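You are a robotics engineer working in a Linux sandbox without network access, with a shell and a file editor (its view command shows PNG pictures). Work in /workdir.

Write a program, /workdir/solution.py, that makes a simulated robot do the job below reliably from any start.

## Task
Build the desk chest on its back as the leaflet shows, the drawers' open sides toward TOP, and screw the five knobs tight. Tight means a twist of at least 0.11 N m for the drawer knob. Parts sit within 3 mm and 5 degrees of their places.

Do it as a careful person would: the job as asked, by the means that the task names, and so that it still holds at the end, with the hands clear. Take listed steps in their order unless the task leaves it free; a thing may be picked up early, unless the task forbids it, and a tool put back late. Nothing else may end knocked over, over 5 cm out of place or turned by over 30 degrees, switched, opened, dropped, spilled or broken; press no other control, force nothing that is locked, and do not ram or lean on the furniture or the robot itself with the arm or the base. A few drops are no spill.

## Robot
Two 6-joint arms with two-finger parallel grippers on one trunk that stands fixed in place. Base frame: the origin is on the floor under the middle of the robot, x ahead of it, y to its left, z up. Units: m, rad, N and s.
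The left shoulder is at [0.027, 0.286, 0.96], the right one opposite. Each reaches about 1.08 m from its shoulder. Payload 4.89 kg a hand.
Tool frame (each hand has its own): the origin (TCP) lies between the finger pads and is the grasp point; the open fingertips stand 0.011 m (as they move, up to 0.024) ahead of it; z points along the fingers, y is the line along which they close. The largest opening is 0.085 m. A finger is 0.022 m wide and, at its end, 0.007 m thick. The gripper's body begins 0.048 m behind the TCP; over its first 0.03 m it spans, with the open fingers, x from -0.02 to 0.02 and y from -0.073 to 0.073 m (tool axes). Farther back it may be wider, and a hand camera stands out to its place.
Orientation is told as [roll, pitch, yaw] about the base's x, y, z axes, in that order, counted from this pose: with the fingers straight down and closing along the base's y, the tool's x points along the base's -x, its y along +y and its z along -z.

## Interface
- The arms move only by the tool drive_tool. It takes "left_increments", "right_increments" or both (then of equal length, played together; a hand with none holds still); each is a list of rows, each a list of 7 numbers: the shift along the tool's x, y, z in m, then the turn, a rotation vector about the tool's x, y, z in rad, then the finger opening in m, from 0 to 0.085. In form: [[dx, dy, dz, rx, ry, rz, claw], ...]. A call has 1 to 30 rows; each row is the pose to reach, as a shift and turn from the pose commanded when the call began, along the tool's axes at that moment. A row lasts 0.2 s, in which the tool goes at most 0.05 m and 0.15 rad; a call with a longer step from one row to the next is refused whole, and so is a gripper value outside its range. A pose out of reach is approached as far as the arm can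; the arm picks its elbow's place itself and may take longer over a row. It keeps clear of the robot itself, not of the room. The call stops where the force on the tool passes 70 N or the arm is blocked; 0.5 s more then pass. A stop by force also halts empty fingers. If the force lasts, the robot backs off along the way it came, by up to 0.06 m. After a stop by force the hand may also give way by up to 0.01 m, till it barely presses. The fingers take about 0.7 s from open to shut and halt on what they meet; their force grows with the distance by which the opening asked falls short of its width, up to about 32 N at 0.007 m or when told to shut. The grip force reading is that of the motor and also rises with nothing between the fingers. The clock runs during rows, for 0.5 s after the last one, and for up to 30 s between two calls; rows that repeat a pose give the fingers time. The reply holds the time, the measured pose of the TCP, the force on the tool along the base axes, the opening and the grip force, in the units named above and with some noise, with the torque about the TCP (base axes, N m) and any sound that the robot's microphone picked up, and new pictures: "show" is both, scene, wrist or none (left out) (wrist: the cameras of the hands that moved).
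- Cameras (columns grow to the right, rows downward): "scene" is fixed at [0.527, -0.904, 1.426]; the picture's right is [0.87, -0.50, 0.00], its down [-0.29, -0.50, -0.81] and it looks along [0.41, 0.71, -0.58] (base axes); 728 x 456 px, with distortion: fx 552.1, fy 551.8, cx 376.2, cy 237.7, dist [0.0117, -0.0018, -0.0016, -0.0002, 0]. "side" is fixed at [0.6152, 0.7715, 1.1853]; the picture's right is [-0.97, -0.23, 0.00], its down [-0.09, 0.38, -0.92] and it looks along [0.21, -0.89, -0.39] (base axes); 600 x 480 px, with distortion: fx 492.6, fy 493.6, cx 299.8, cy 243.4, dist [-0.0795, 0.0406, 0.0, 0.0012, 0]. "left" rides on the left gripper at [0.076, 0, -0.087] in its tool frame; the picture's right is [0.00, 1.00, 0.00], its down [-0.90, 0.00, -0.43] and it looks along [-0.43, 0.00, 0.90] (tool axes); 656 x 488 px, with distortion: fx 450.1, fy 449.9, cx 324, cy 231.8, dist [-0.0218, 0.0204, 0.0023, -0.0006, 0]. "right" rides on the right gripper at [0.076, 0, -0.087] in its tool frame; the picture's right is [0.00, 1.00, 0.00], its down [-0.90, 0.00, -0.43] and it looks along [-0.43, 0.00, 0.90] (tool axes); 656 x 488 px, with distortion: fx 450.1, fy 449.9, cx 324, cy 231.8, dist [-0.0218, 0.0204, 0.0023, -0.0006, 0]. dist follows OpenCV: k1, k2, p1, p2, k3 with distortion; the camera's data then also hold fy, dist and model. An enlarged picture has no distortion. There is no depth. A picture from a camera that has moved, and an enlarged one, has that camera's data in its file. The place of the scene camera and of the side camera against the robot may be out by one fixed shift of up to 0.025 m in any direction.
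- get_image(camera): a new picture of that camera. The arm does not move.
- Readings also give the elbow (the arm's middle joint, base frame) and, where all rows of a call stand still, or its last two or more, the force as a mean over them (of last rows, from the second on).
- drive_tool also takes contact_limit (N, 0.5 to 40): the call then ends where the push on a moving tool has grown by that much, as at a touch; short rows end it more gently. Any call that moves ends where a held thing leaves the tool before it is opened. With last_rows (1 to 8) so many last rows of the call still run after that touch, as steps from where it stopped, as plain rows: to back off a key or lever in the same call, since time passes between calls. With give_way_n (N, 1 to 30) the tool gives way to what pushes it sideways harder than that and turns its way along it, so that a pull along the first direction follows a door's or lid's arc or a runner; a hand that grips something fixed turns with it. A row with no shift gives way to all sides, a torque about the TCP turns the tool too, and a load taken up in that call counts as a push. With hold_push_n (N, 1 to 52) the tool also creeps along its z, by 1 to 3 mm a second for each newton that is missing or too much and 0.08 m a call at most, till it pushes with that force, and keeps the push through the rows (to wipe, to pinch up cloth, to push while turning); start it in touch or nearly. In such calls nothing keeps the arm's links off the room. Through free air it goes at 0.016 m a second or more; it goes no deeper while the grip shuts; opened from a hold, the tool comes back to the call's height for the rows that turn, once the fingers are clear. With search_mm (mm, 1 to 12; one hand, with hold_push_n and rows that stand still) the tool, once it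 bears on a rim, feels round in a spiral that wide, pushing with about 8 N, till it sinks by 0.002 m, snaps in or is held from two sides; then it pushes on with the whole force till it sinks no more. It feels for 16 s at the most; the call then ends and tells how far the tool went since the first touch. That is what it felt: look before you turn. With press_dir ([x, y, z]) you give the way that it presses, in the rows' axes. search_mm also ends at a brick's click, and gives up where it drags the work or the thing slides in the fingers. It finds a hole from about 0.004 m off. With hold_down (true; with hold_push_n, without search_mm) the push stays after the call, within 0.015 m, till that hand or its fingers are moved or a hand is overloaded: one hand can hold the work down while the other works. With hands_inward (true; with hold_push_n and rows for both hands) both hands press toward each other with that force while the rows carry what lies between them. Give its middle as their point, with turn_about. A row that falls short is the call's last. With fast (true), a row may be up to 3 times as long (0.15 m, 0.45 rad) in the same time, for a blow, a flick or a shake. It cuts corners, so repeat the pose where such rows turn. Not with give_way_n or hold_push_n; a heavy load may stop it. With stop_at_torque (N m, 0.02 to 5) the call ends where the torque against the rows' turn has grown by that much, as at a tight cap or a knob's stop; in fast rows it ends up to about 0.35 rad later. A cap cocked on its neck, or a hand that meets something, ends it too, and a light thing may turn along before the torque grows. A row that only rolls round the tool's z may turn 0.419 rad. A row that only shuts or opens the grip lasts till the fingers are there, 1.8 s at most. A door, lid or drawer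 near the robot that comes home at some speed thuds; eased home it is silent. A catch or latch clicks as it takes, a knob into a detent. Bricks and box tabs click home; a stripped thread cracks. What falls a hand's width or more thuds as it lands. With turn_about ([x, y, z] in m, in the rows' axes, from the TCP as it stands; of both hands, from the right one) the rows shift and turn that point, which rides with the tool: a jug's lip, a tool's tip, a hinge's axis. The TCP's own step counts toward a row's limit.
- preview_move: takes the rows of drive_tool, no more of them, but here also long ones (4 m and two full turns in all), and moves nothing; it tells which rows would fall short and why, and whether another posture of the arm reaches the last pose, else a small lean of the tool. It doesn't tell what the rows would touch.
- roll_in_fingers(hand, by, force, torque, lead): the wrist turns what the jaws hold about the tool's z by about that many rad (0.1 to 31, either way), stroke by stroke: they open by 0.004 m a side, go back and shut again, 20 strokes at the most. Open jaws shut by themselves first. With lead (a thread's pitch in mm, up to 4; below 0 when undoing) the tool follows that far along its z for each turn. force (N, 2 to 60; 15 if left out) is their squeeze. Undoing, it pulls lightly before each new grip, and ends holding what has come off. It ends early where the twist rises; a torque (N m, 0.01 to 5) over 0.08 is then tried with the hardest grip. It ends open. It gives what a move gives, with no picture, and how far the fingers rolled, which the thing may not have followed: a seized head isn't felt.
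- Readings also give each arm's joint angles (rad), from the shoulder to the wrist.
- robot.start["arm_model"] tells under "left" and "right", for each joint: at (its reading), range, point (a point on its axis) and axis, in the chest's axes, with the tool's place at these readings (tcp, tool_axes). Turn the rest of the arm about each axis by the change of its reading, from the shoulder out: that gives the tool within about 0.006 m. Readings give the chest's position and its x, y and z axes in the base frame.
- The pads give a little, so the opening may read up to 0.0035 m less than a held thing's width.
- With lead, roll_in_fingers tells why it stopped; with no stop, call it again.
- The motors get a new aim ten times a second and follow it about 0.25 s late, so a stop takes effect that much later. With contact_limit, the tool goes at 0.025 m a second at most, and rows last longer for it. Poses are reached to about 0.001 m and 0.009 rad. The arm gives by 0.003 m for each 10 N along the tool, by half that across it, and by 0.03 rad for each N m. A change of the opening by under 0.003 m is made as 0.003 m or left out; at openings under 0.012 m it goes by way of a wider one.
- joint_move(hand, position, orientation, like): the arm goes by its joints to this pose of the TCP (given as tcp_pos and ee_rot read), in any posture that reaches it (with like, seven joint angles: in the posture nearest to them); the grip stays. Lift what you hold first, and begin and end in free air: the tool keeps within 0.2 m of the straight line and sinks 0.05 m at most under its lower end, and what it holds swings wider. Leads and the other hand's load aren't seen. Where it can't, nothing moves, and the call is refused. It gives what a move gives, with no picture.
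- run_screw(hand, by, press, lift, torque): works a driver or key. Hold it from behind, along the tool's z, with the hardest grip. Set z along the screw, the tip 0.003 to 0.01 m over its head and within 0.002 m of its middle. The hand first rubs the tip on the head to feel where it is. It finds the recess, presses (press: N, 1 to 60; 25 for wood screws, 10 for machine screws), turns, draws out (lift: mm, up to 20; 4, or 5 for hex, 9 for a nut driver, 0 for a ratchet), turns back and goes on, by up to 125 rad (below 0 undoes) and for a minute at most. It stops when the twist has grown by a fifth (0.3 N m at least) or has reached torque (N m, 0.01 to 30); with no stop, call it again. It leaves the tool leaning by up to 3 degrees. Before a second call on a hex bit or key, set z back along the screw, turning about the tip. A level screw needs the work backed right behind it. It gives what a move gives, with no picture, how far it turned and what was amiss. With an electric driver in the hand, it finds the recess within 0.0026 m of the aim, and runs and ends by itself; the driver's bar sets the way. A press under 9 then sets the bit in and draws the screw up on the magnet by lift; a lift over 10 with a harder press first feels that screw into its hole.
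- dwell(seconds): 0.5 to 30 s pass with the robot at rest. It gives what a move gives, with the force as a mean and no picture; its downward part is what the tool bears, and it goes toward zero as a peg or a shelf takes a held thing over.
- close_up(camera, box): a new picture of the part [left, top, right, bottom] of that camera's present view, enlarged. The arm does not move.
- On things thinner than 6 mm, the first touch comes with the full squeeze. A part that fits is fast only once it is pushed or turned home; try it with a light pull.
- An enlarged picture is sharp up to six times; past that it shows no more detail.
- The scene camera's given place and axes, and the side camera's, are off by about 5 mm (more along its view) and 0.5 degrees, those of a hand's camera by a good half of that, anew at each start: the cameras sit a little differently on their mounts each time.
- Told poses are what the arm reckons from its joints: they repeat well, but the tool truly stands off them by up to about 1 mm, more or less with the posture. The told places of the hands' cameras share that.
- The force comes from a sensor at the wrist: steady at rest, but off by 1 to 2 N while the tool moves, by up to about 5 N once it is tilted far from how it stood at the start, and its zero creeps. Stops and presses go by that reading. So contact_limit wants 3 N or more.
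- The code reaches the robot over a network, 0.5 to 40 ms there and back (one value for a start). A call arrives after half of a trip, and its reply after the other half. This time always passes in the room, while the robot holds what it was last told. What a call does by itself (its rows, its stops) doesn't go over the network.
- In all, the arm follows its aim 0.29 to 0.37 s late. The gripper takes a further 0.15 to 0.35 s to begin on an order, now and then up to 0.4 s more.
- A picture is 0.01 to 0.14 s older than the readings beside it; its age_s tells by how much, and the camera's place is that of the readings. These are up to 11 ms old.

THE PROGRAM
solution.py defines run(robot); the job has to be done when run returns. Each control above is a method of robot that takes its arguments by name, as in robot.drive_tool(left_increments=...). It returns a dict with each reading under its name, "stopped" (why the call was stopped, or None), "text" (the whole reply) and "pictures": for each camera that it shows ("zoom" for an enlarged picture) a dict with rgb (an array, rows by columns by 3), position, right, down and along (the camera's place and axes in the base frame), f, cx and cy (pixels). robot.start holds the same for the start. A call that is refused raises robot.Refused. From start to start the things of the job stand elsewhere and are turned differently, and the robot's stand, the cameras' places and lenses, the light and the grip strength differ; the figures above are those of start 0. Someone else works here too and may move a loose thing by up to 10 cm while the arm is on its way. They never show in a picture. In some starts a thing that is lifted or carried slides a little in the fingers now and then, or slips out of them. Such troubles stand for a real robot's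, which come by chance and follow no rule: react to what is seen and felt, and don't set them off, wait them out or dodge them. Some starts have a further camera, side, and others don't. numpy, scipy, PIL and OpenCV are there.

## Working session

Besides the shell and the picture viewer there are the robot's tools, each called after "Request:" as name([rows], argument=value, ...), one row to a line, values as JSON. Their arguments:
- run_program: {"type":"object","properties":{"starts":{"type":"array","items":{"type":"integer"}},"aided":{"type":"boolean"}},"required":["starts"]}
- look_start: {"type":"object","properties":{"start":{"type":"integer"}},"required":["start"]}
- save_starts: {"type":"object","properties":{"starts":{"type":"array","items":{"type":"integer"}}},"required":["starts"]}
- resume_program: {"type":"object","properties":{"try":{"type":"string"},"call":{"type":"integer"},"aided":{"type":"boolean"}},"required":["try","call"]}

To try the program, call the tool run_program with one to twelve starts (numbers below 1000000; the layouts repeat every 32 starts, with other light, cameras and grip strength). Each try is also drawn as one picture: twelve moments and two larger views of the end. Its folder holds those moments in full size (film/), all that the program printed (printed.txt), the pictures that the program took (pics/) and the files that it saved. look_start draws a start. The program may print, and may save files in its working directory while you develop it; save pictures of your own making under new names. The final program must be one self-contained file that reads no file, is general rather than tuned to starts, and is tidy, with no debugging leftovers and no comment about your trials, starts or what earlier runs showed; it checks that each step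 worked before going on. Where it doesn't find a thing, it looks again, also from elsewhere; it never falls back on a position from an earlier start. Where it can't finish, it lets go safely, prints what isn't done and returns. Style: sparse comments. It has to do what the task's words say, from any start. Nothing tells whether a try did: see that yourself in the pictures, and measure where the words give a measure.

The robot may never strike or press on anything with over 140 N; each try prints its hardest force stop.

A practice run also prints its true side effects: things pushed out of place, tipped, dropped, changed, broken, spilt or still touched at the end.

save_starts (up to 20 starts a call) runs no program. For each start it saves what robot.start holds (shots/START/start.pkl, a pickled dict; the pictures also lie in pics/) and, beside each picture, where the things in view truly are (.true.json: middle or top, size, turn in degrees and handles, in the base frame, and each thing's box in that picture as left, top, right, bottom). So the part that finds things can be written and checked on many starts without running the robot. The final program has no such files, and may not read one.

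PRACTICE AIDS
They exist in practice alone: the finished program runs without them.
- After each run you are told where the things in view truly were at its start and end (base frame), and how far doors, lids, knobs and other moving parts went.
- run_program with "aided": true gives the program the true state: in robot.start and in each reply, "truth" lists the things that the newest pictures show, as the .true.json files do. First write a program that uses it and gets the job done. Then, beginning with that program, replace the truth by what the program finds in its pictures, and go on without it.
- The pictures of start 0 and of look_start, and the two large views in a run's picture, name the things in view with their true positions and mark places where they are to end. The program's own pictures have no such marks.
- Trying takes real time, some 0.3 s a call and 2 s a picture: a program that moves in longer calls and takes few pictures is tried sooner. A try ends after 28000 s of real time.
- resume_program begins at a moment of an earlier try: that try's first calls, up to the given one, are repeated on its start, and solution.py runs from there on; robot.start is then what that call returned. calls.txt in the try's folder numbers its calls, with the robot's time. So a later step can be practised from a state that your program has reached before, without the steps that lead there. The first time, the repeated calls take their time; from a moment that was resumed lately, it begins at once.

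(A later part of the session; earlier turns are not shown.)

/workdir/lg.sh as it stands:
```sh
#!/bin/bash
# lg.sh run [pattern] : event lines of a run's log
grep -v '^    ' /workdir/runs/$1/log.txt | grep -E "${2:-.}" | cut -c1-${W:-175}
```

Request:
run_program(starts=[0,1], aided=true)

```text
start 0: the program ran to its end; ended at 1228 s after 698 calls; force stops 0; side effects: none; picture: runs/030_start0/film.png
truly, at the start (base frame, m): chest side middle [0.79, 0.32, 0.789], turned 90.0 degrees; chest side middle [0.789, 0.265, 0.789], turned -90.0 degrees; chest top middle [0.96, 0.22, 0.787], turned -90.0 degrees; chest shelf middle [1.01, 0.22, 0.787], turned -90.0 degrees; chest floor middle [0.91, 0.22, 0.787], turned -90.0 degrees; drawer divider middle [0.835, 0.21, 0.786], turned -90.0 degrees; drawer divider middle [0.835, 0.158, 0.786], turned -90.0 degrees; drawer divider middle [0.835, 0.106, 0.786], turned -90.0 degrees; chest foot middle [0.74, 0.195, 0.787], turned -90.0 degrees; chest foot middle [0.74, 0.125, 0.787], turned -90.0 degrees; small drawer middle [1.075, -0.25, 0.787], turned -55.0 degrees; small drawer middle [0.794, -0.46, 0.787], turned 157.0 degrees; small drawer middle [0.903, -0.335, 0.787], turned -67.0 degrees; wide drawer middle [1.073, -0.386, 0.787], turned -89.0 degrees; wide drawer middle [0.961, -0.44, 0.787], turned -156.0 degrees; drawer knob middle [0.785, -0.311, 0.751], turned 155.0 degrees
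truly, at the end (base frame, m): chest side middle [0.899, 0.023, 0.79], turned 90.0 degrees; chest side middle [0.899, -0.224, 0.79], turned -90.0 degrees; chest top middle [0.832, -0.101, 0.792], turned -90.0 degrees; chest shelf middle [0.895, -0.101, 0.792], turned -90.0 degrees; chest floor middle [0.958, -0.1, 0.792], turned -90.0 degrees; drawer divider middle [0.927, -0.1, 0.792], turned -90.0 degrees; drawer divider middle [0.863, -0.061, 0.792], turned -90.0 degrees; drawer divider middle [0.863, -0.141, 0.792], turned -90.0 degrees; chest foot middle [0.986, 0.024, 0.792], turned -90.0 degrees; chest foot middle [0.987, -0.224, 0.792], turned -90.0 degrees; small drawer middle [0.863, -0.02, 0.797], turned -90.0 degrees; small drawer middle [0.794, -0.46, 0.787], turned 157.0 degrees; small drawer middle [0.903, -0.335, 0.787], turned -67.0 degrees; wide drawer middle [1.073, -0.386, 0.787], turned -89.0 degrees; wide drawer middle [0.961, -0.44, 0.787], turned -156.0 degrees; drawer knob middle [0.785, -0.311, 0.751], turned 155.0 degrees
Trouble: the top jams
Trouble: a top is no longer where it was
Trouble: the drawer 3 is not home
Stopped: the right camera cannot see [ 0.293 -0.006  0.039]
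Not done: drawer 1, drawer 2, drawer 3, drawer 4, drawer 5, knob 1, knob 2, knob 3, knob 4, knob 5

start 1: the program ran to its end; ended at 760 s after 435 calls; force stops 0; side effects: none; picture: runs/030_start1/film.png
truly, at the start (base frame, m): chest side middle [0.739, 0.32, 0.789], turned 90.0 degrees; chest side middle [0.739, 0.265, 0.789], turned -90.0 degrees; chest top middle [0.91, 0.22, 0.787], turned -90.0 degrees; chest shelf middle [0.96, 0.22, 0.787], turned -90.0 degrees; chest floor middle [0.86, 0.22, 0.787], turned -90.0 degrees; drawer divider middle [0.785, 0.21, 0.786], turned -90.0 degrees; drawer divider middle [0.785, 0.158, 0.786], turned -90.0 degrees; drawer divider middle [0.785, 0.106, 0.786], turned -90.0 degrees; chest foot middle [0.69, 0.195, 0.787], turned -90.0 degrees; chest foot middle [0.69, 0.125, 0.787], turned -90.0 degrees; small drawer middle [0.693, -0.07, 0.787], turned 165.0 degrees; small drawer middle [0.651, -0.451, 0.787], turned -63.0 degrees; small drawer middle [0.858, -0.515, 0.787], turned 99.0 degrees; wide drawer middle [0.92, -0.416, 0.787], turned 11.0 degrees; wide drawer middle [1.019, -0.565, 0.787], turned 165.0 degrees; drawer knob middle [0.71, -0.202, 0.751], turned -125.0 degrees
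truly, at the end (base frame, m): chest side middle [0.695, 0.442, 0.785], turned -171.0 degrees; chest side middle [0.94, 0.508, 0.785], turned 16.0 degrees; chest top middle [0.781, -0.116, 0.792], turned -90.0 degrees; chest shelf middle [0.843, -0.1, 0.792], turned -90.0 degrees; chest floor middle [0.805, 0.532, 0.782], turned 15.0 degrees; drawer divider middle [0.784, 0.248, 0.763], turned -79.0 degrees; drawer divider middle [0.785, 0.163, 0.787], turned -90.0 degrees; drawer divider middle [0.785, 0.131, 0.786], turned -90.0 degrees; chest foot middle [0.684, 0.206, 0.791], turned -91.0 degrees; chest foot middle [0.69, 0.125, 0.787], turned -90.0 degrees; small drawer middle [0.693, -0.07, 0.787], turned 165.0 degrees; small drawer middle [0.651, -0.451, 0.787], turned -63.0 degrees; small drawer middle [0.858, -0.515, 0.787], turned 99.0 degrees; wide drawer middle [0.92, -0.416, 0.787], turned 11.0 degrees; wide drawer middle [1.019, -0.565, 0.787], turned 165.0 degrees; drawer knob middle [0.71, -0.202, 0.751], turned -125.0 degrees
Trouble: the top jams
Trouble: the top jams
Trouble: the top jams
Trouble: a divider is no longer where it was
Stopped: the right camera cannot see [ 0.31  -0.063  0.084]
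Not done: left side, floor, right divider, left divider, lower divider, right foot, left foot, drawer 1, drawer 2, drawer 3, drawer 4, drawer 5, knob 1, knob 2, knob 3, knob 4, knob 5
```

```bash
cd /workdir; ./lg.sh 030_start1 | sed -n '17,50p'; awk '/PLAN top/{c++} c==1' runs/030_start1/log.txt | sed -n '1,32p' | cut -c1-170
```

```text
ADVANCE call 107 open 18
 check 039_study_l floor ok s0.72 vis0.45 d[-0.2  0.1  0.6][-13   4  -3] truth[1 0 1] y-90.0 t0
PLAN floor T[0.0109 0.3198 0.0471][-0.01 -0.01  1.57]  3.08 r w12 tip[-40   0  17] tilt0.65 -> floor
 last look d[ 0.  -0.3  0. ][ 0  0 -1]
 regard 41 first s0.53 d[-0.1  0.   0. ][ 0 -2  0]  truth[2 0 1] y-90.0 t0
 regard 42  s0.48 d[-0.2 -0.  -0.1][0 0 0]  truth[ 1  2 -1] y-90.0 t0
 check 044_home_r floor seated s0.71 vis0.51 d[ 0.1 -0.4  0.5][-3  2 -3] truth[ 1  0 -1] y-90.0 t0
ADVANCE call 137 open 17
 check 046_study_l top ok s0.66 vis0.41 d[ 0.2 -0.4  0.2][-21   1  -1] truth[0 0 1] y-90.0 t0
PLAN top T[0.0614 0.3202 0.0467][-0.02 -0.02  1.57]  1.12 l w12 tip[0 0 8] tilt0.13 -> top
 last look d[-0.  -0.1 -0. ][ 0  0 -2]
 regard 48 first s0.32 d[ 0.  -0.   0.2][ 0 -2  0]  truth[1 0 1] y-90.0 t1
 regard 49  s0.31 d[ 0.  -0.  -0.8][0 9 0]  truth[ 1  2 -1] y-90.0 t1
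TROUBLE the top jams
 regard 50  s0.31 d[-0.6 -0.   3.8][  0 211   0] TAKEN truth[ 1  1 -4] y0.0 t9
 check 057_rev_l top ok s0.64 vis0.53 d[ 0.1 -0.  -6.3][-4  7 -1] truth[1 0 0] y0.0 t0
 check 057_rev_l shelf ok s0.60 vis0.27 d[0.2 0.5 0.1][-3 -4  2] truth[1 1 1] y-90.0 t0
 check 057_rev_l divider LOST s0.22 vis0.24 d[0. 0. 0.][0 0 0] truth[  1 -17 -16] y-90.0 t76
 search 057_rev_l divider [-0.001  0.52   0.03 ] [0.55, 0.55, 0.51] T[0.1271 0.6136 0.0451][-0.03  0.01 -1.63] truth[-191 -266  -21] y-73.0 t90 1s
 search 061_close_l divider [0.127 0.614 0.045] [0.53, 0.49, 0.48] T[0.1234 0.5504 0.0465][0.01 0.02 1.51] truth[-187 -202  -22] y-73.0 t90 1s
ADVANCE call 197 open 17
 check 063_study_l top ok s0.60 vis0.48 d[0.1 0.6 0.7][-4 -1  1] truth[ 1  1 -1] y0.0 t0
PLAN top T[-0.0012  0.5194  0.0437][ 0.   -0.01  3.14]  0.93 l w12 tip[0 0 0] tilt0.13 -> top
 last look d[0.  0.6 0. ][0 0 1]
 regard 65 first s0.29 d[-0.   0.  -0.1][0 2 0]  truth[1 0 0] y0.0 t0
 regard 66  s0.18 d[-0.   0.  -0.1][0 2 0]  truth[ 1 -4 -9] y-90.0 t7
TROUBLE the top jams
 regard 67  s0.17 d[-0.1  0.  -0.4][0 5 0]  truth[ 7  1 -8] y0.0 t0
 check 074_rev_l top ok s0.58 vis0.52 d[ 0.5  0.2 -8. ][ 1 -8  2] truth[7 1 0] y0.0 t0
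 check 074_rev_l divider LOST s0.11 vis0.53 d[-0. -0.  0.][0 0 0] truth[-187 -202  -22] y-79.0 t90
 search 074_rev_l divider [-0.049  0.52   0.03 ] [0.62, 0.62, 0.6] T[-0.0648  0.3474  0.0232][ 0.02  2.21 -2.22] truth[1 1 1] y-79.0 t90 1s
 search 078_close_l divider [-0.065  0.347  0.023] [0.75, 0.75, 0.74] T[-0.0648  0.3475  0.0227][ 1.57  0.01 -0.01] truth[1 1 1] y-79.0 t90 1s
ADVANCE call 258 open 17
 check 080_study_l top ok s0.49 vis0.53 d[ 0.  -0.7  2. ][-4  1  0] truth[ 7  0 -2] y0.0 t0
PLAN top T[0.0614 0.3202 0.0467][-0.02 -0.02  1.57]  1.12 l w12 tip[0 0 8] tilt0.13 -> top
    143 l t242 8 T[0.06   0.3298 0.1279][-0.09 -0.12 -1.57] e [ 0.2 -0.  -0.3 -2.3 -4.3 -3.1] F [ 0.9 -0.4  0.2] M [0.06 0.14 0.02] g 0.0319 m0.057 
 last look d[-0.  -0.1 -0. ][ 0  0 -2]
    145 l t243 1 T[0.06   0.3298 0.128 ][-0.09 -0.12 -1.57] e [ 0.3 -0.  -0.2 -2.2 -4.3 -4.7] F [ 1.1 -0.4  0.1] M [0.05 0.18 0.02] g 0.0319 m0.057 
    146 l t245 10 T[0.0608 0.3234 0.0781][-0.09 -0.12 -1.57] e [ 0.1  0.1 -0.6 -1.2 -3.3 -3.8] F [0.9 0.2 0.4] M [-0.01  0.14  0.  ] g 0.0319 m0.062 
    147 l t247 1 T[0.0607 0.3231 0.0781][-0.09 -0.12 -1.57] e [ 0.  -0.2 -0.6  3.8  1.6  2.5] F [0.1 0.2 0.5] M [-0.02  0.13  0.02] g 0.0121 m0.061 
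 regard 48 first s0.32 d[ 0.  -0.   0.2][ 0 -2  0]  truth[1 0 1] y-90.0 t1
    149 l t249 4 T[0.0606 0.3232 0.0965][-0.09 -0.12 -1.57] e [-0.1 -0.1 -0.2  1.8 -0.4  0.8] F [ 0.5  0.3 -2.2] M [-0.03  0.07  0.  ] g 0.0121 m0.059 
    150 l t254 22 T[-0.0685  0.0027  0.1938][-0.11 -0.1  -1.56] e [ 0.  -0.5 -0.1 -0.6  5.7  3.7] F [ 0.4  0.9 -1.2] M [-0.12  0.06  0.01] g 0.0121 m0.030 
 regard 49  s0.31 d[ 0.  -0.  -0.8][0 9 0]  truth[ 1  2 -1] y-90.0 t1
    152 l t255 1 T[-0.068   0.0025  0.1725][-0.11 -0.1  -1.56] e [ 0.5 -0.7 -0.4 -0.6  5.7  3.7] F [ 0.6  0.  -1.2] M [0.01 0.08 0.02] g 0.0121 m0.035 
    153 l t256 1 T[-0.0684  0.0039  0.1731][-0.1  -0.11 -1.57] e [ 0.1  0.7  0.2 -0.6 -7.1 -5.6] F [ 0.9 -0.6 -1.3] M [0.08 0.12 0.02] g 0.0121 m0.038 
    154 l t257 1 T[-0.069   0.0031  0.1727][-0.1  -0.1  -1.57] e [-0.5 -0.1 -0.2  5.4 -0.2  3.5] F [ 1.3 -0.3 -1.2] M [ 0.03  0.17 -0.01] g 0.0121 m0.036 
    155 l t259 4 T[-0.0689  0.0032  0.1728][-0.1  -0.1  -1.57] e [-0.4 -0.1 -0.1  5.4 -0.2  3.5] F [ 1.1 -0.2 -0.9] M [0.04 0.14 0.  ] g 0.0121 m0.036 
    156 l t260 6 T[-0.069   0.0032  0.1679][-0.09 -0.1  -1.57] e [-0.5 -0.   1.   9.4 -2.2  3.7] F [ 1.4 -0.7  3. ] M [0.15 0.11 0.11] g 0.0121 m0.037 
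    157 l t262 4 T[-0.0691  0.0033  0.1655][-0.09 -0.09 -1.56] e [-0.6  0.1  0.6 14.4 -2.2  5.7] F [ 1.6 -0.2  2.7] M [0.22 0.09 0.09] g 0.0121 m0.037 
    158 l t264 5 T[-0.0691  0.003   0.1634][-0.09 -0.1  -1.56] e [-0.6 -0.2  1.5 13.4 -2.2  4.7] F [ 1.4 -1.3  3.6] M [0.25 0.1  0.07] g 0.0121 m0.038 
    159 l t266 5 T[-0.0691  0.0025  0.1609][-0.09 -0.1  -1.56] e [-0.6 -0.7  3.   9.4 -4.2  4. ] F [ 1.3 -1.8  6.7] M [0.19 0.14 0.04] g 0.0121 m0.039 
    160 l t268 7 T[-0.0685  0.0032  0.1501][-0.1  -0.1  -1.57] e [ 0.  -0.  -0.8  4.4 -3.2  0.9] F [ 2.   0.2 -1.6] M [-0.08 -0.03 -0.09] g 0.0121 m0.042 
    161 l t270 15 T[-0.0684  0.0023  0.1235][-0.1  -0.11 -1.57] e [ 0.1 -0.9 44.6  2.4 -8.1 -1.5] F [ 2.4 -1.7 -2.7] M [-0.27 -0.05  0.01] g 0.0121 m0.047 in row 9 (left 
    162 l t271 1 T[-0.0679  0.0032  0.1246][-0.11 -0.11 -1.57] e [ 0.6  0.   0.1 -4.6 -0.2 -1.5] F [ 3.8 -0.8 -2.8] M [-0.19 -0.09 -0.01] g 0.0121 m0.047 
    163 l t272 10 T[-0.068   0.0016  0.1194][-0.1  -0.11 -1.57] e [ 0.5 -1.6 40.5 -4.6 -4.2 -4. ] F [ 4.1 -3.4 -3.5] M [-0.21  0.1   0.02] g 0.0121 m0.048 in row 5 (left 
    164 l t273 1 T[-0.068   0.002   0.1198][-0.11 -0.11 -1.57] e [ 0.5 -1.2 -0.6 -7.6 -2.2 -3.2] F [ 6.3 -4.9 -4.6] M [-0.28 -0.05 -0.19] g 0.0121 m0.048 
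    165 l t275 9 T[-0.068   0.0006  0.1169][-0.11 -0.11 -1.57] e [ 0.5 -1.4 38.  -4.6 -3.2 -2.1] F [ 4.7 -4.2 -2.1] M [-0.18 -0.15 -0.05] g 0.0121 m0.047 in row 5 (left h
    166 l t276 1 T[-0.068   0.0008  0.1172][-0.11 -0.11 -1.57] e [ 0.5 -1.2 -0.7 -6.6 -2.2 -2.2] F [ 5.4 -5.1 -4. ] M [-0.26 -0.14 -0.02] g 0.0121 m0.047 
    167 l t279 13 T[-0.0698  0.0019  0.1801][-0.1  -0.1  -1.57] e [-1.3 -0.1  1.2  4.4  1.8  0.2] F [ 1.   0.7 -6.5] M [-0.11  0.54 -0.01] g 0.0121 m0.034 
TROUBLE the top jams
    169 l t288 35 T[-0.0045  0.5203  0.1025][ 0.01 -0.13 -0.  ] e [-1.3  0.3  3.5  8.1 -1.  -0.4] F [-0.1 -0.9 -1.7] M [0.2  0.39 0.07] g 0.0121 m0.168 
 regard 50  s0.31 d[-0.6 -0.   3.8][  0 211   0] TAKEN truth[ 1  1 -4] y0.0 t9
    171 l t290 3 T[-0.0024  0.52    0.0812][-0.    0.07  0.  ] e [-0.3 -0.   2.9 -2.8 -4.2  1. ] F [1.3 1.  0. ] M [-0.05 -0.09  0.06] g 0.0121 m0.116 
    172 l t291 6 T[-0.0028  0.5201  0.0771][-0.    0.09 -0.  ] e [-0.7  0.1 14.8 -3.8  7.8 -0.9] F [ 1.7 -0.  -0.9] M [0.04 0.32 0.03] g 0.0121 m0.114 in row 3 (left hand
    173 l t292 1 T[-0.003   0.5201  0.078 ][0.   0.08 0.  ] e [-0.9  0.1  0.9  3.1  2.8  0.6] F [ 0.8 -0.3 -0.4] M [0.06 0.1  0.02] g 0.0323 m0.115 
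```

```bash
cd /workdir && cat > peek.py <<'E'
import sys
# peek.py x y z size ... : solution.py that takes close-ups of base-frame points with both fixed cameras
pts=[tuple(map(float,a.split(','))) for a in sys.argv[1:]]
open('/workdir/solution.py','w').write('''
import numpy as np, cv2
def run(robot):
    ims=[]
    for cam in ('scene','side'):
        try: p=robot.get_image(camera=cam)['pictures'][cam]
        except Exception: continue
        for x,y,z,s in %r:
            d=np.array([x,y,z])-p['position']; k=p['f']/(d@p['along']); u=p['cx']+k*(d@p['right']); v=p['cy']+k*(d@p['down'])
            im=robot.close_up(camera=cam,box=[int(u-k*s),int(v-k*s*.75),int(u+k*s),int(v+k*s*.75)])['pictures']['zoom']['rgb']
            ims.append(cv2.resize(im[:,:,::-1],(560,420)))
    while len(ims)%%2: ims.append(ims[0]*0)
    cv2.imwrite('peek.png',np.vstack([np.hstack(ims[i:i+2]) for i in range(0,len(ims),2)]))
''' % pts)
E
python3 peek.py 0.78,0.02,0.835,0.06 0.78,-0.22,0.835,0.06; sed -n '164,168p' runs/030_start1/calls.txt | cut -c1-150
```

```text
164 273.3 s drive_tool
165 274.8 s drive_tool
166 275.7 s drive_tool
167 279.0 s drive_tool
168 286.3 s drive_tool
```

Request:
resume_program(try="030_start1", call=166)

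```text
start 1: the program ran to its end; ended at 276 s after 6 calls; force stops 0; side effects: wc shelf0 is still touched; picture: runs/031_start1/film.png
truly, at the start (base frame, m): chest side middle [0.739, 0.32, 0.789], turned 90.0 degrees; chest side middle [0.739, 0.265, 0.789], turned -90.0 degrees; chest top middle [0.91, 0.22, 0.787], turned -90.0 degrees; chest shelf middle [0.96, 0.22, 0.787], turned -90.0 degrees; chest floor middle [0.86, 0.22, 0.787], turned -90.0 degrees; drawer divider middle [0.785, 0.21, 0.786], turned -90.0 degrees; drawer divider middle [0.785, 0.158, 0.786], turned -90.0 degrees; drawer divider middle [0.785, 0.106, 0.786], turned -90.0 degrees; chest foot middle [0.69, 0.195, 0.787], turned -90.0 degrees; chest foot middle [0.69, 0.125, 0.787], turned -90.0 degrees; small drawer middle [0.693, -0.07, 0.787], turned 165.0 degrees; small drawer middle [0.651, -0.451, 0.787], turned -63.0 degrees; small drawer middle [0.858, -0.515, 0.787], turned 99.0 degrees; wide drawer middle [0.92, -0.416, 0.787], turned 11.0 degrees; wide drawer middle [1.019, -0.565, 0.787], turned 165.0 degrees; drawer knob middle [0.71, -0.202, 0.751], turned -125.0 degrees
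truly, at the end (base frame, m): chest side middle [0.849, 0.024, 0.79], turned 90.0 degrees; chest side middle [0.849, -0.224, 0.791], turned -90.0 degrees; chest top middle [0.781, -0.102, 0.827], turned -90.0 degrees; chest shelf middle [0.96, 0.22, 0.787], turned -90.0 degrees; chest floor middle [0.907, -0.1, 0.795], turned -90.0 degrees; drawer divider middle [0.785, 0.21, 0.786], turned -90.0 degrees; drawer divider middle [0.785, 0.158, 0.786], turned -90.0 degrees; drawer divider middle [0.785, 0.106, 0.786], turned -90.0 degrees; chest foot middle [0.69, 0.195, 0.787], turned -90.0 degrees; chest foot middle [0.69, 0.125, 0.787], turned -90.0 degrees; small drawer middle [0.693, -0.07, 0.787], turned 165.0 degrees; small drawer middle [0.651, -0.451, 0.787], turned -63.0 degrees; small drawer middle [0.858, -0.515, 0.787], turned 99.0 degrees; wide drawer middle [0.92, -0.416, 0.787], turned 11.0 degrees; wide drawer middle [1.019, -0.565, 0.787], turned 165.0 degrees; drawer knob middle [0.71, -0.202, 0.751], turned -125.0 degrees
```

```bash
cd /workdir && ls && wc -l src/*.py
```

```text
an.py
b.sh
ba.py
ba2.py
core0.py
exp.py
lg.sh
mont.py
peek.py
pics
reach.py
rs.sh
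runs
rv.sh
shots
solution.py
src
start0
sub.py
tl.py
tmp
v1
   175 src/a_base.py
   148 src/b_shapes.py
   420 src/c_vision.py
   179 src/d_arm.py
   157 src/dev.py
    98 src/e_station.py
   248 src/f_plan.py
   211 src/g_bench.py
   171 src/h_moves.py
   118 src/i_knobs.py
   100 src/j_job.py
  2025 total
```

View /workdir/runs/031_start1/peek.png

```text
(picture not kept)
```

```bash
cd /workdir && cat src/a_base.py src/b_shapes.py
```

```text
"""Builds the desk chest on its back: carcass, drawers, knobs.

All work is planned in the frame of the station: origin on the bench under the middle of the back
panel's grooves, x from TOP toward the feet, z up. Each arm measures that frame for itself.
Poses are 4 x 4 matrices; most functions also take stacks of them.
"""
import copy
import itertools
import math
from collections import namedtuple
from functools import cached_property, lru_cache

import cv2
import numpy as np
from scipy.optimize import least_squares
from scipy.spatial.transform import Rotation

PI = math.pi
X, Y, Z = np.eye(3)
DOWN = np.diag([-1.0, 1.0, -1.0, 1.0])
OPEN = 0.085
inv = np.linalg.inv
norm = np.linalg.norm


class Trouble(Exception):
    """A step did not work."""


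class Dropped(Trouble):
    """The load has left the fingers."""


# ---------------------------------------------------------------- geometry

def vectors(*parts):
    return np.stack(np.broadcast_arrays(*parts), -1).astype(float)


def table(*columns):
    """All combinations of the values, one to a row."""
    return np.stack(np.meshgrid(*columns, indexing="ij"), -1).reshape(-1, len(columns))


def unit(v):
    return v / np.maximum(norm(v, axis=-1, keepdims=True), 1e-12)


def frame(position=(0, 0, 0), turn=(0, 0, 0)):
    position, turn = np.broadcast_arrays(position, turn)
    T = np.zeros(turn.shape[:-1] + (4, 4))
    T[..., :3, :3] = Rotation.from_rotvec(np.array(turn, float).reshape(-1, 3)).as_matrix().reshape(T[..., :3, :3].shape)
    T[..., :3, 3], T[..., 3, 3] = position, 1
    return T


def upright(position, yaw=0.0):
    return frame(position, vectors(0, 0, yaw))


def tool(position, yaw=0.0, pitch=0.0, roll=0.0):
    """A pose of the tool. Pitch tilts it about the closing line; below 0 the camera goes down."""
    return upright(position, yaw) @ frame(turn=vectors(0, pitch, 0)) @ frame(turn=vectors(roll, 0, 0)) @ DOWN


def turn_of(T):
    return Rotation.from_matrix(T[..., :3, :3].reshape(-1, 3, 3)).as_rotvec().reshape(T[..., 0, :3].shape)


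def place(T):
    return T[..., :3, 3]


def shifted(T, x=0.0, y=0.0, z=0.0):
    return frame(vectors(x, y, z)) @ T


def turned(T, turn, about):
    return frame(about, turn) @ frame(-np.asarray(about)) @ T


def carry(T, points):
    points = np.asarray(points, float)
    return points @ np.swapaxes(T[..., :3, :3], -1, -2) + (T[..., None, :3, 3] if points.ndim > 1 else place(T))


def wrap(angle):
    return (angle + PI) % (2 * PI) - PI


def yaw_of(T):
    """The part of a pose's turn that is about the upright."""
    return math.atan2(T[1, 0] - T[0, 1], T[0, 0] + T[1, 1])


def between(start, end, step, swing, turns=0):
    """Poses along a straight line, without its start; the yaw goes the short way, plus some whole turns."""
    yaw = yaw_of(end @ inv(start)) + 2 * PI * turns
    tilt, shift = turn_of(upright(0 * Z, -yaw) @ end @ inv(start)), place(end) - place(start)
    count = max(1, math.ceil(max(norm(shift) / step, math.hypot(yaw, norm(tilt)) / swing) - 0.01))
    shares = np.arange(1, count + 1) / count
    poses = upright(0 * Z, shares * yaw) @ frame(turn=shares[:, None] * tilt) @ start
    poses[:, :3, 3] = place(start) + shares[:, None] * shift
    return poses


Box = namedtuple("Box", "pose half")


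def block(x, y, z):
    low, high = np.transpose([x, y, z])
    return Box(frame((low + high) / 2), (high - low) / 2)


def corners(box):
    return carry(box.pose, table((-1, 1), (-1, 1), (-1, 1)) * box.half)


def clearance(centres, radii, boxes, far=0.06):
    """The least distance of each set of balls from the boxes; below 0 where they overlap."""
    sets = centres.reshape(-1, *centres.shape[-2:])
    least, reach = np.full(len(sets), far), np.reshape(radii, (-1, 1)) + far
    low, high = (sets - reach).min(1), (sets + reach).max(1)
    for box in boxes:
        extent = abs(box.pose[:3, :3]) @ box.half
        near = np.all((place(box.pose) + extent > low) & (place(box.pose) - extent < high), 1)
        if near.any():
            x, y, z = abs(box.pose[:3, :3].T @ (sets[near] - place(box.pose)).reshape(-1, 3).T) - box.half[:, None]
            distance = np.sqrt(sum(np.maximum(v, 0) ** 2 for v in (x, y, z))) + np.minimum(np.maximum(np.maximum(x, y), z), 0)
            least[near] = np.minimum(least[near], (distance.reshape(-1, sets.shape[1]) - radii).min(1))
    return least.reshape(centres.shape[:-2])


def headroom(centres, radii, boxes, margin, step=0.005, most=0.3):
    """How far each set of balls has to rise to clear the boxes by the margin."""
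    rise, low = np.zeros(len(centres)), np.arange(len(centres))
    while len(low):
        short = margin - clearance(centres[low] + rise[low, None, None] * Z, radii, boxes, margin)
        rise[low] += np.maximum(short, step) * (short > 1e-4)
        low = low[(short > 1e-4) & (rise[low] <= most)]
    return rise


def ray_hits(box, eye, rays):
    """How many lengths of each ray it takes from the eye to the box."""
    origin, rays = (eye - place(box.pose)) @ box.pose[:3, :3], rays @ box.pose[:3, :3] + 1e-12
    one, other = (box.half - origin) / rays, (-box.half - origin) / rays
    enters, leaves = np.minimum(one, other).max(-1), np.maximum(one, other).min(-1)
    return np.where((enters < leaves) & (leaves > 0), enters, np.inf)


def level_grid(centre, reach, step):
    """Points on a level plane; the rows go along x, the columns along y."""
    x, y = (np.arange(-round(r / step), round(r / step) + 1) * step for r in np.broadcast_to(reach, 2))
    return vectors(x[:, None], y, 0) + centre


def fingertip(gap):
    """How far the fingertips stand ahead of the TCP."""
    return 0.024 - 0.013 * (gap / OPEN) ** 2


def hand_balls(gap, slack=0.0):
    """Centres and radii of balls that fill the hand as it shuts by the slack to the gap; the fingers come first."""
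    tip, pad = fingertip(gap), np.minimum(gap + slack, OPEN) / 2
    knuckle = tip - 0.089 - 0.1 * gap
    pairs = [(0.0075, pad + 0.0035, tip - 0.0035, 0.0035), (0.0045, pad + 0.007, tip - 0.013, 0.007),
             (0.0045, pad + 0.007, tip - 0.025, 0.007), (0.007, pad + 0.010, tip - 0.042, 0.009),
             (0.004, pad + 0.023, tip - 0.049, 0.008), (0.012, pad / 2 + 0.0125, tip / 2 - 0.061, 0.007)]
    finger = [(sign * x, y, z, r) for x, y, z, r in pairs for sign in (-1, 1)]
    finger += [(0, pad / 2 + 0.040, (tip - 0.049 + knuckle) / 2, 0.011), (0, 0.057, knuckle, 0.012)]
    body = [(0.008, 0, -0.060, 0.012), (-0.008, 0, -0.060, 0.012), (0, 0, -0.125, 0.044), (0, 0, -0.175, 0.046),
            (-0.045, 0, -0.098, 0.026), (0.087, 0, -0.097, 0.022)]
    balls = finger + [(x, -y, z, r) for x, y, z, r in finger] + body
    return np.stack([vectors(x + 0 * pad, y, z) for x, y, z, _ in balls], -2), np.array([ball[3] for ball in balls])


# ---------------------------------------------------------------- the shapes of the things

HALF_TURNS = frame(turn=PI * np.array([0 * X, X, Y, Z]))
SPINS = upright(0 * Z, np.arange(36) * PI / 18)
PANEL_TOP, RACK_TOP, RIM = 0.010, 0.018, 0.095
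KNOB_WIDTH, STUD, DRAWER_HEIGHT = 0.023, 0.009, 0.085


def edge_points(a, b, one, other, spacing=0.004):
    """Points along an edge, each with the edge's direction and the normals of its two faces."""
    a, b = np.array(a, float), np.array(b, float)
    count = max(1, round(norm(b - a) / spacing))
    return [(a + (b - a) * (k + 0.5) / count, unit(b - a), one, other) for k in range(count)]


def prism_edges(outline, bottom, top, spacing=0.004):
    """The edges of an upright prism on an anticlockwise outline, without the hollow upright ones."""
    points = vectors(*np.transpose(outline), 0)
    outward = unit(np.cross(np.roll(points, -1, 0) - points, Z))
    edges = []
    for a, b, before, out in zip(points, np.roll(points, -1, 0), np.roll(outward, 1, 0), outward):
        edges += edge_points(a + top * Z, b + top * Z, out, Z, spacing)
        edges += edge_points(a + bottom * Z, b + bottom * Z, out, -Z, spacing)
        if np.cross(before, out)[2] > 0.5:
            edges += edge_points(a + bottom * Z, a + top * Z, before, out, spacing)
    return edges


def rectangle(length, width):
    return np.array([(-1, -1), (1, -1), (1, 1), (-1, 1)]) * (length / 2, width / 2)


def notches(places, y, mouth, bottom, depth):
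    """Corners of notches in a face at y, in anticlockwise order."""
    way = -np.sign(y)
    return [(x + way * dx / 2, y + way * dy) for x in sorted(places, reverse=y > 0)
            for dx, dy in ((-mouth, 0), (-bottom, depth), (bottom, depth), (mouth, 0))]


def tongue(x, thickness, root):
    """Corners of a board's end at x with its dovetail, in anticlockwise order."""
    way = np.sign(x)
    half = [(0, thickness), (0, root), (0.006, root + 0.002)]
    return ([(x + way * dx, -way * dy / 2) for dx, dy in half] + [(x + way * dx, way * dy / 2) for dx, dy in half[::-1]])


def face_points(box, faces=(X, -X, Y, -Y, Z, -Z)):
    """Points on faces of a box, in the form of points on edges."""
    grids = [[[way] if way else np.linspace(-1, 1, 3 + 2 * int(half / 0.03) + 2)[1:-1] for way, half in zip(face, box.half)]
             for face in faces]
    return np.array([(point, face, face, face) for face, grid in zip(faces, grids)
                     for point in carry(box.pose, table(*grid) * box.half)])


def pale(red, yellow):
    """Like the next two, it takes hues as measured against those of the back panel."""
    return (red > -0.13) & (red < 0.08 + 0.6 * yellow) & (red > 0.4 * yellow - 0.13)


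def brown(red, yellow):
    return (red > -0.1) & (red > 0.02 + 0.55 * yellow)


def brass(red, yellow):
    return (yellow > 0.28) & (red < 0.5 * yellow - 0.08)


class Shape:
    """A kind of thing, in a frame at its middle with z up as it stands in the chest."""

    def __init__(self, name, body, edges, turns=(0,), solids=None, guide=0.085, skin=None):
        self.name, self.body, self.guide = name, body, guide
        self.skin = skin or {pale: face_points(body)}
        self.edges, self.turns, self.solids = np.array(edges), HALF_TURNS[list(turns)], solids or [body]
        self.variants = HALF_TURNS[{1: [0, 1, 2, 3], 2: [0, 3], 4: [0]}[len(turns)]]
        self.height = 2 * body.half[2]
        self.core = carry(body.pose, table(*(np.linspace(-1, 1, 2 + int(half / 0.012)) * max(half - 0.004, 0.001)
                                             for half in body.half)))

    def boxes(self, T):
        return [Box(T @ box.pose, box.half) for box in self.solids]


def prism(name, outline, length, width, height, turns, guide=0.085, tint=pale):
    body = block(length, (-width / 2, width / 2), (-height / 2, height / 2))
    return Shape(name, body, prism_edges(outline, -height / 2, height / 2), turns, None, guide, {tint: face_points(body)})


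def board(name, front, back):
    outline = (notches(back, -0.006, 0.011, 0.011, 0.003) + tongue(0.1165, 0.012, 0.008)
               + notches(front, 0.006, 0.011, 0.011, 0.003) + tongue(-0.1165, 0.012, 0.008))
    return prism(name, outline, (-0.1165, 0.1165), 0.012, 0.085, (0, 2))


def drawer(name, length):
    """The front is up and the open side toward -y."""
    x, y, z, front, wall = length / 2, 0.025, DRAWER_HEIGHT / 2, DRAWER_HEIGHT / 2 - 0.010, 0.005
    edges = prism_edges(rectangle(length, 2 * y), -z, z)
    ring = vectors(*rectangle(length, 2 * y).T, front)
    for a, b, out in zip(ring, np.roll(ring, -1, 0), (-Y, X, Y, -X)):
        edges += edge_points(a, b, out, out)
    mouth = [(wall - x, -y, front), (wall - x, -y, wall - z), (x - wall, -y, wall - z), (x - wall, -y, front)]
    for a, b in zip(mouth, mouth[1:]):
        edges += edge_points(a, b, -Y, -Y)
    solids = [block((-x, x), (-y, y), (front, z)), block((-x, x), (y - wall, y), (-z, z)),
              block((-x, x), (-y, y), (-z, wall - z)), block((-x, wall - x), (-y, y), (-z, z)),
              block((x - wall, x), (-y, y), (-z, z)), block((-0.003, 0.003), (-0.003, 0.003), (z, z + STUD))]
    skin = {brown: face_points(solids[0]), pale: face_points(block((-x, x), (-y, y), (-z, front)), (X, -X, Y, -Y, -Z))}
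    return Shape(name, block((-x, x), (-y, y), (-z, z)), edges, solids=solids, skin=skin)


def knob():
    profile = np.array([(3, -11.5), (8.5, -11.5), (8.5, -8), (6, -3), (11.5, -0.5), (11.5, 7.7), (7.9, 11.8), (0, 11.8)]) / 1000
    normals = unit(np.diff(profile, axis=0)[:, ::-1] * (1, -1))
    edges = []
    for k, angle in itertools.product((0, 1, 2, 4, 5, 6), np.arange(0, 2 * PI, PI / 12)):
        spin = np.array([(math.cos(angle), math.sin(angle), 0), Z])
        edges.append((profile[k] @ spin, np.cross(Z, spin[0]), normals[max(k - 1, 0)] @ spin, normals[k] @ spin))
    solids = [block((-0.0105, 0.0105), (-0.0105, 0.0105), (-0.0005, 0.010)), block((-0.006, 0.006), (-0.006, 0.006), (-0.0115, 0))]
    return Shape("knob", block(*[(-0.0115, 0.0115)] * 3), edges, solids=solids, guide=STUD,
                 skin={brass: np.array([(point, Z, Z, -Z) for point in table(*[(-0.006, 0, 0.006)] * 2, (-0.007, 0.004))])})


def pads():
    """The outline of the open pads as the hand's camera sees it, in the tool frame."""
    x, inner, outer, tip = 0.0097, OPEN / 2, 0.0507, 0.0106
    lines = np.array([((x, outer, tip - 0.007), (x, outer, tip)), ((x, outer, tip), (x, inner + 0.0015, tip)),
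                      ((x - 0.001, inner, tip), (0.002 - x, inner, tip)), ((-x, inner, tip - 0.002), (-x, inner, tip - 0.03))])
    edges = [point for a, b in np.r_[lines, lines * (1, -1, 1)] for point in edge_points(a, b, X, X, 0.001)]
    return Shape("pads", block((-x, x), (-outer, outer), (tip - 0.03, tip)), edges)


SLOTS = (-0.069, -0.006, 0.057)
SIDE = prism("side", [(-0.0825, -0.007), *tongue(0.0765, 0.014, 0.007), *notches(SLOTS, 0.007, 0.009, 0.011, 0.0065),
                      (-0.0825, 0.007)], (-0.0825, 0.0765), 0.014, 0.090, (0,), guide=0.005)
FLOOR, TOP, SHELF = board("floor", [0], []), board("top", [], [-0.0405, 0.0405]), board("shelf", [-0.0405, 0.0405], [0])
DIVIDER = prism("divider", rectangle(0.056, 0.010), (-0.028, 0.028), 0.010, 0.085, (0, 1, 2, 3))
FOOT = prism("foot", [*rectangle(0.0194, 0.0274), (-0.0097, 0.004), (-0.0035, 0.005), (-0.0035, -0.005), (-0.0097, -0.004)],
             (-0.010, 0.010), 0.028, 0.085, (0, 1), tint=brown)
SMALL, WIDE, KNOB, PADS = drawer("small drawer", 0.070), drawer("wide drawer", 0.110), knob(), pads()
LEAFLET = prism("leaflet", rectangle(0.42, 0.002), (-0.21, 0.21), 0.002, 0.297, (0,))
BOARDS, DRAWERS = (FLOOR, TOP, SHELF), (SMALL, WIDE)

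BENCH = block((-0.25, 0.45), (-0.65, 0.6), (-0.05, 0))
FIXTURES = [BENCH, block((-0.0907, 0.0963), (-0.14, 0.14), (0, PANEL_TOP)), block((-0.111, 0.117), (-0.048, 0.048), (0, PANEL_TOP)),
            block((-0.043, 0.033), (-0.16, 0.16), (0, PANEL_TOP)), block((-0.203, 0.14), (0.187, 0.453), (0, RACK_TOP))]
```

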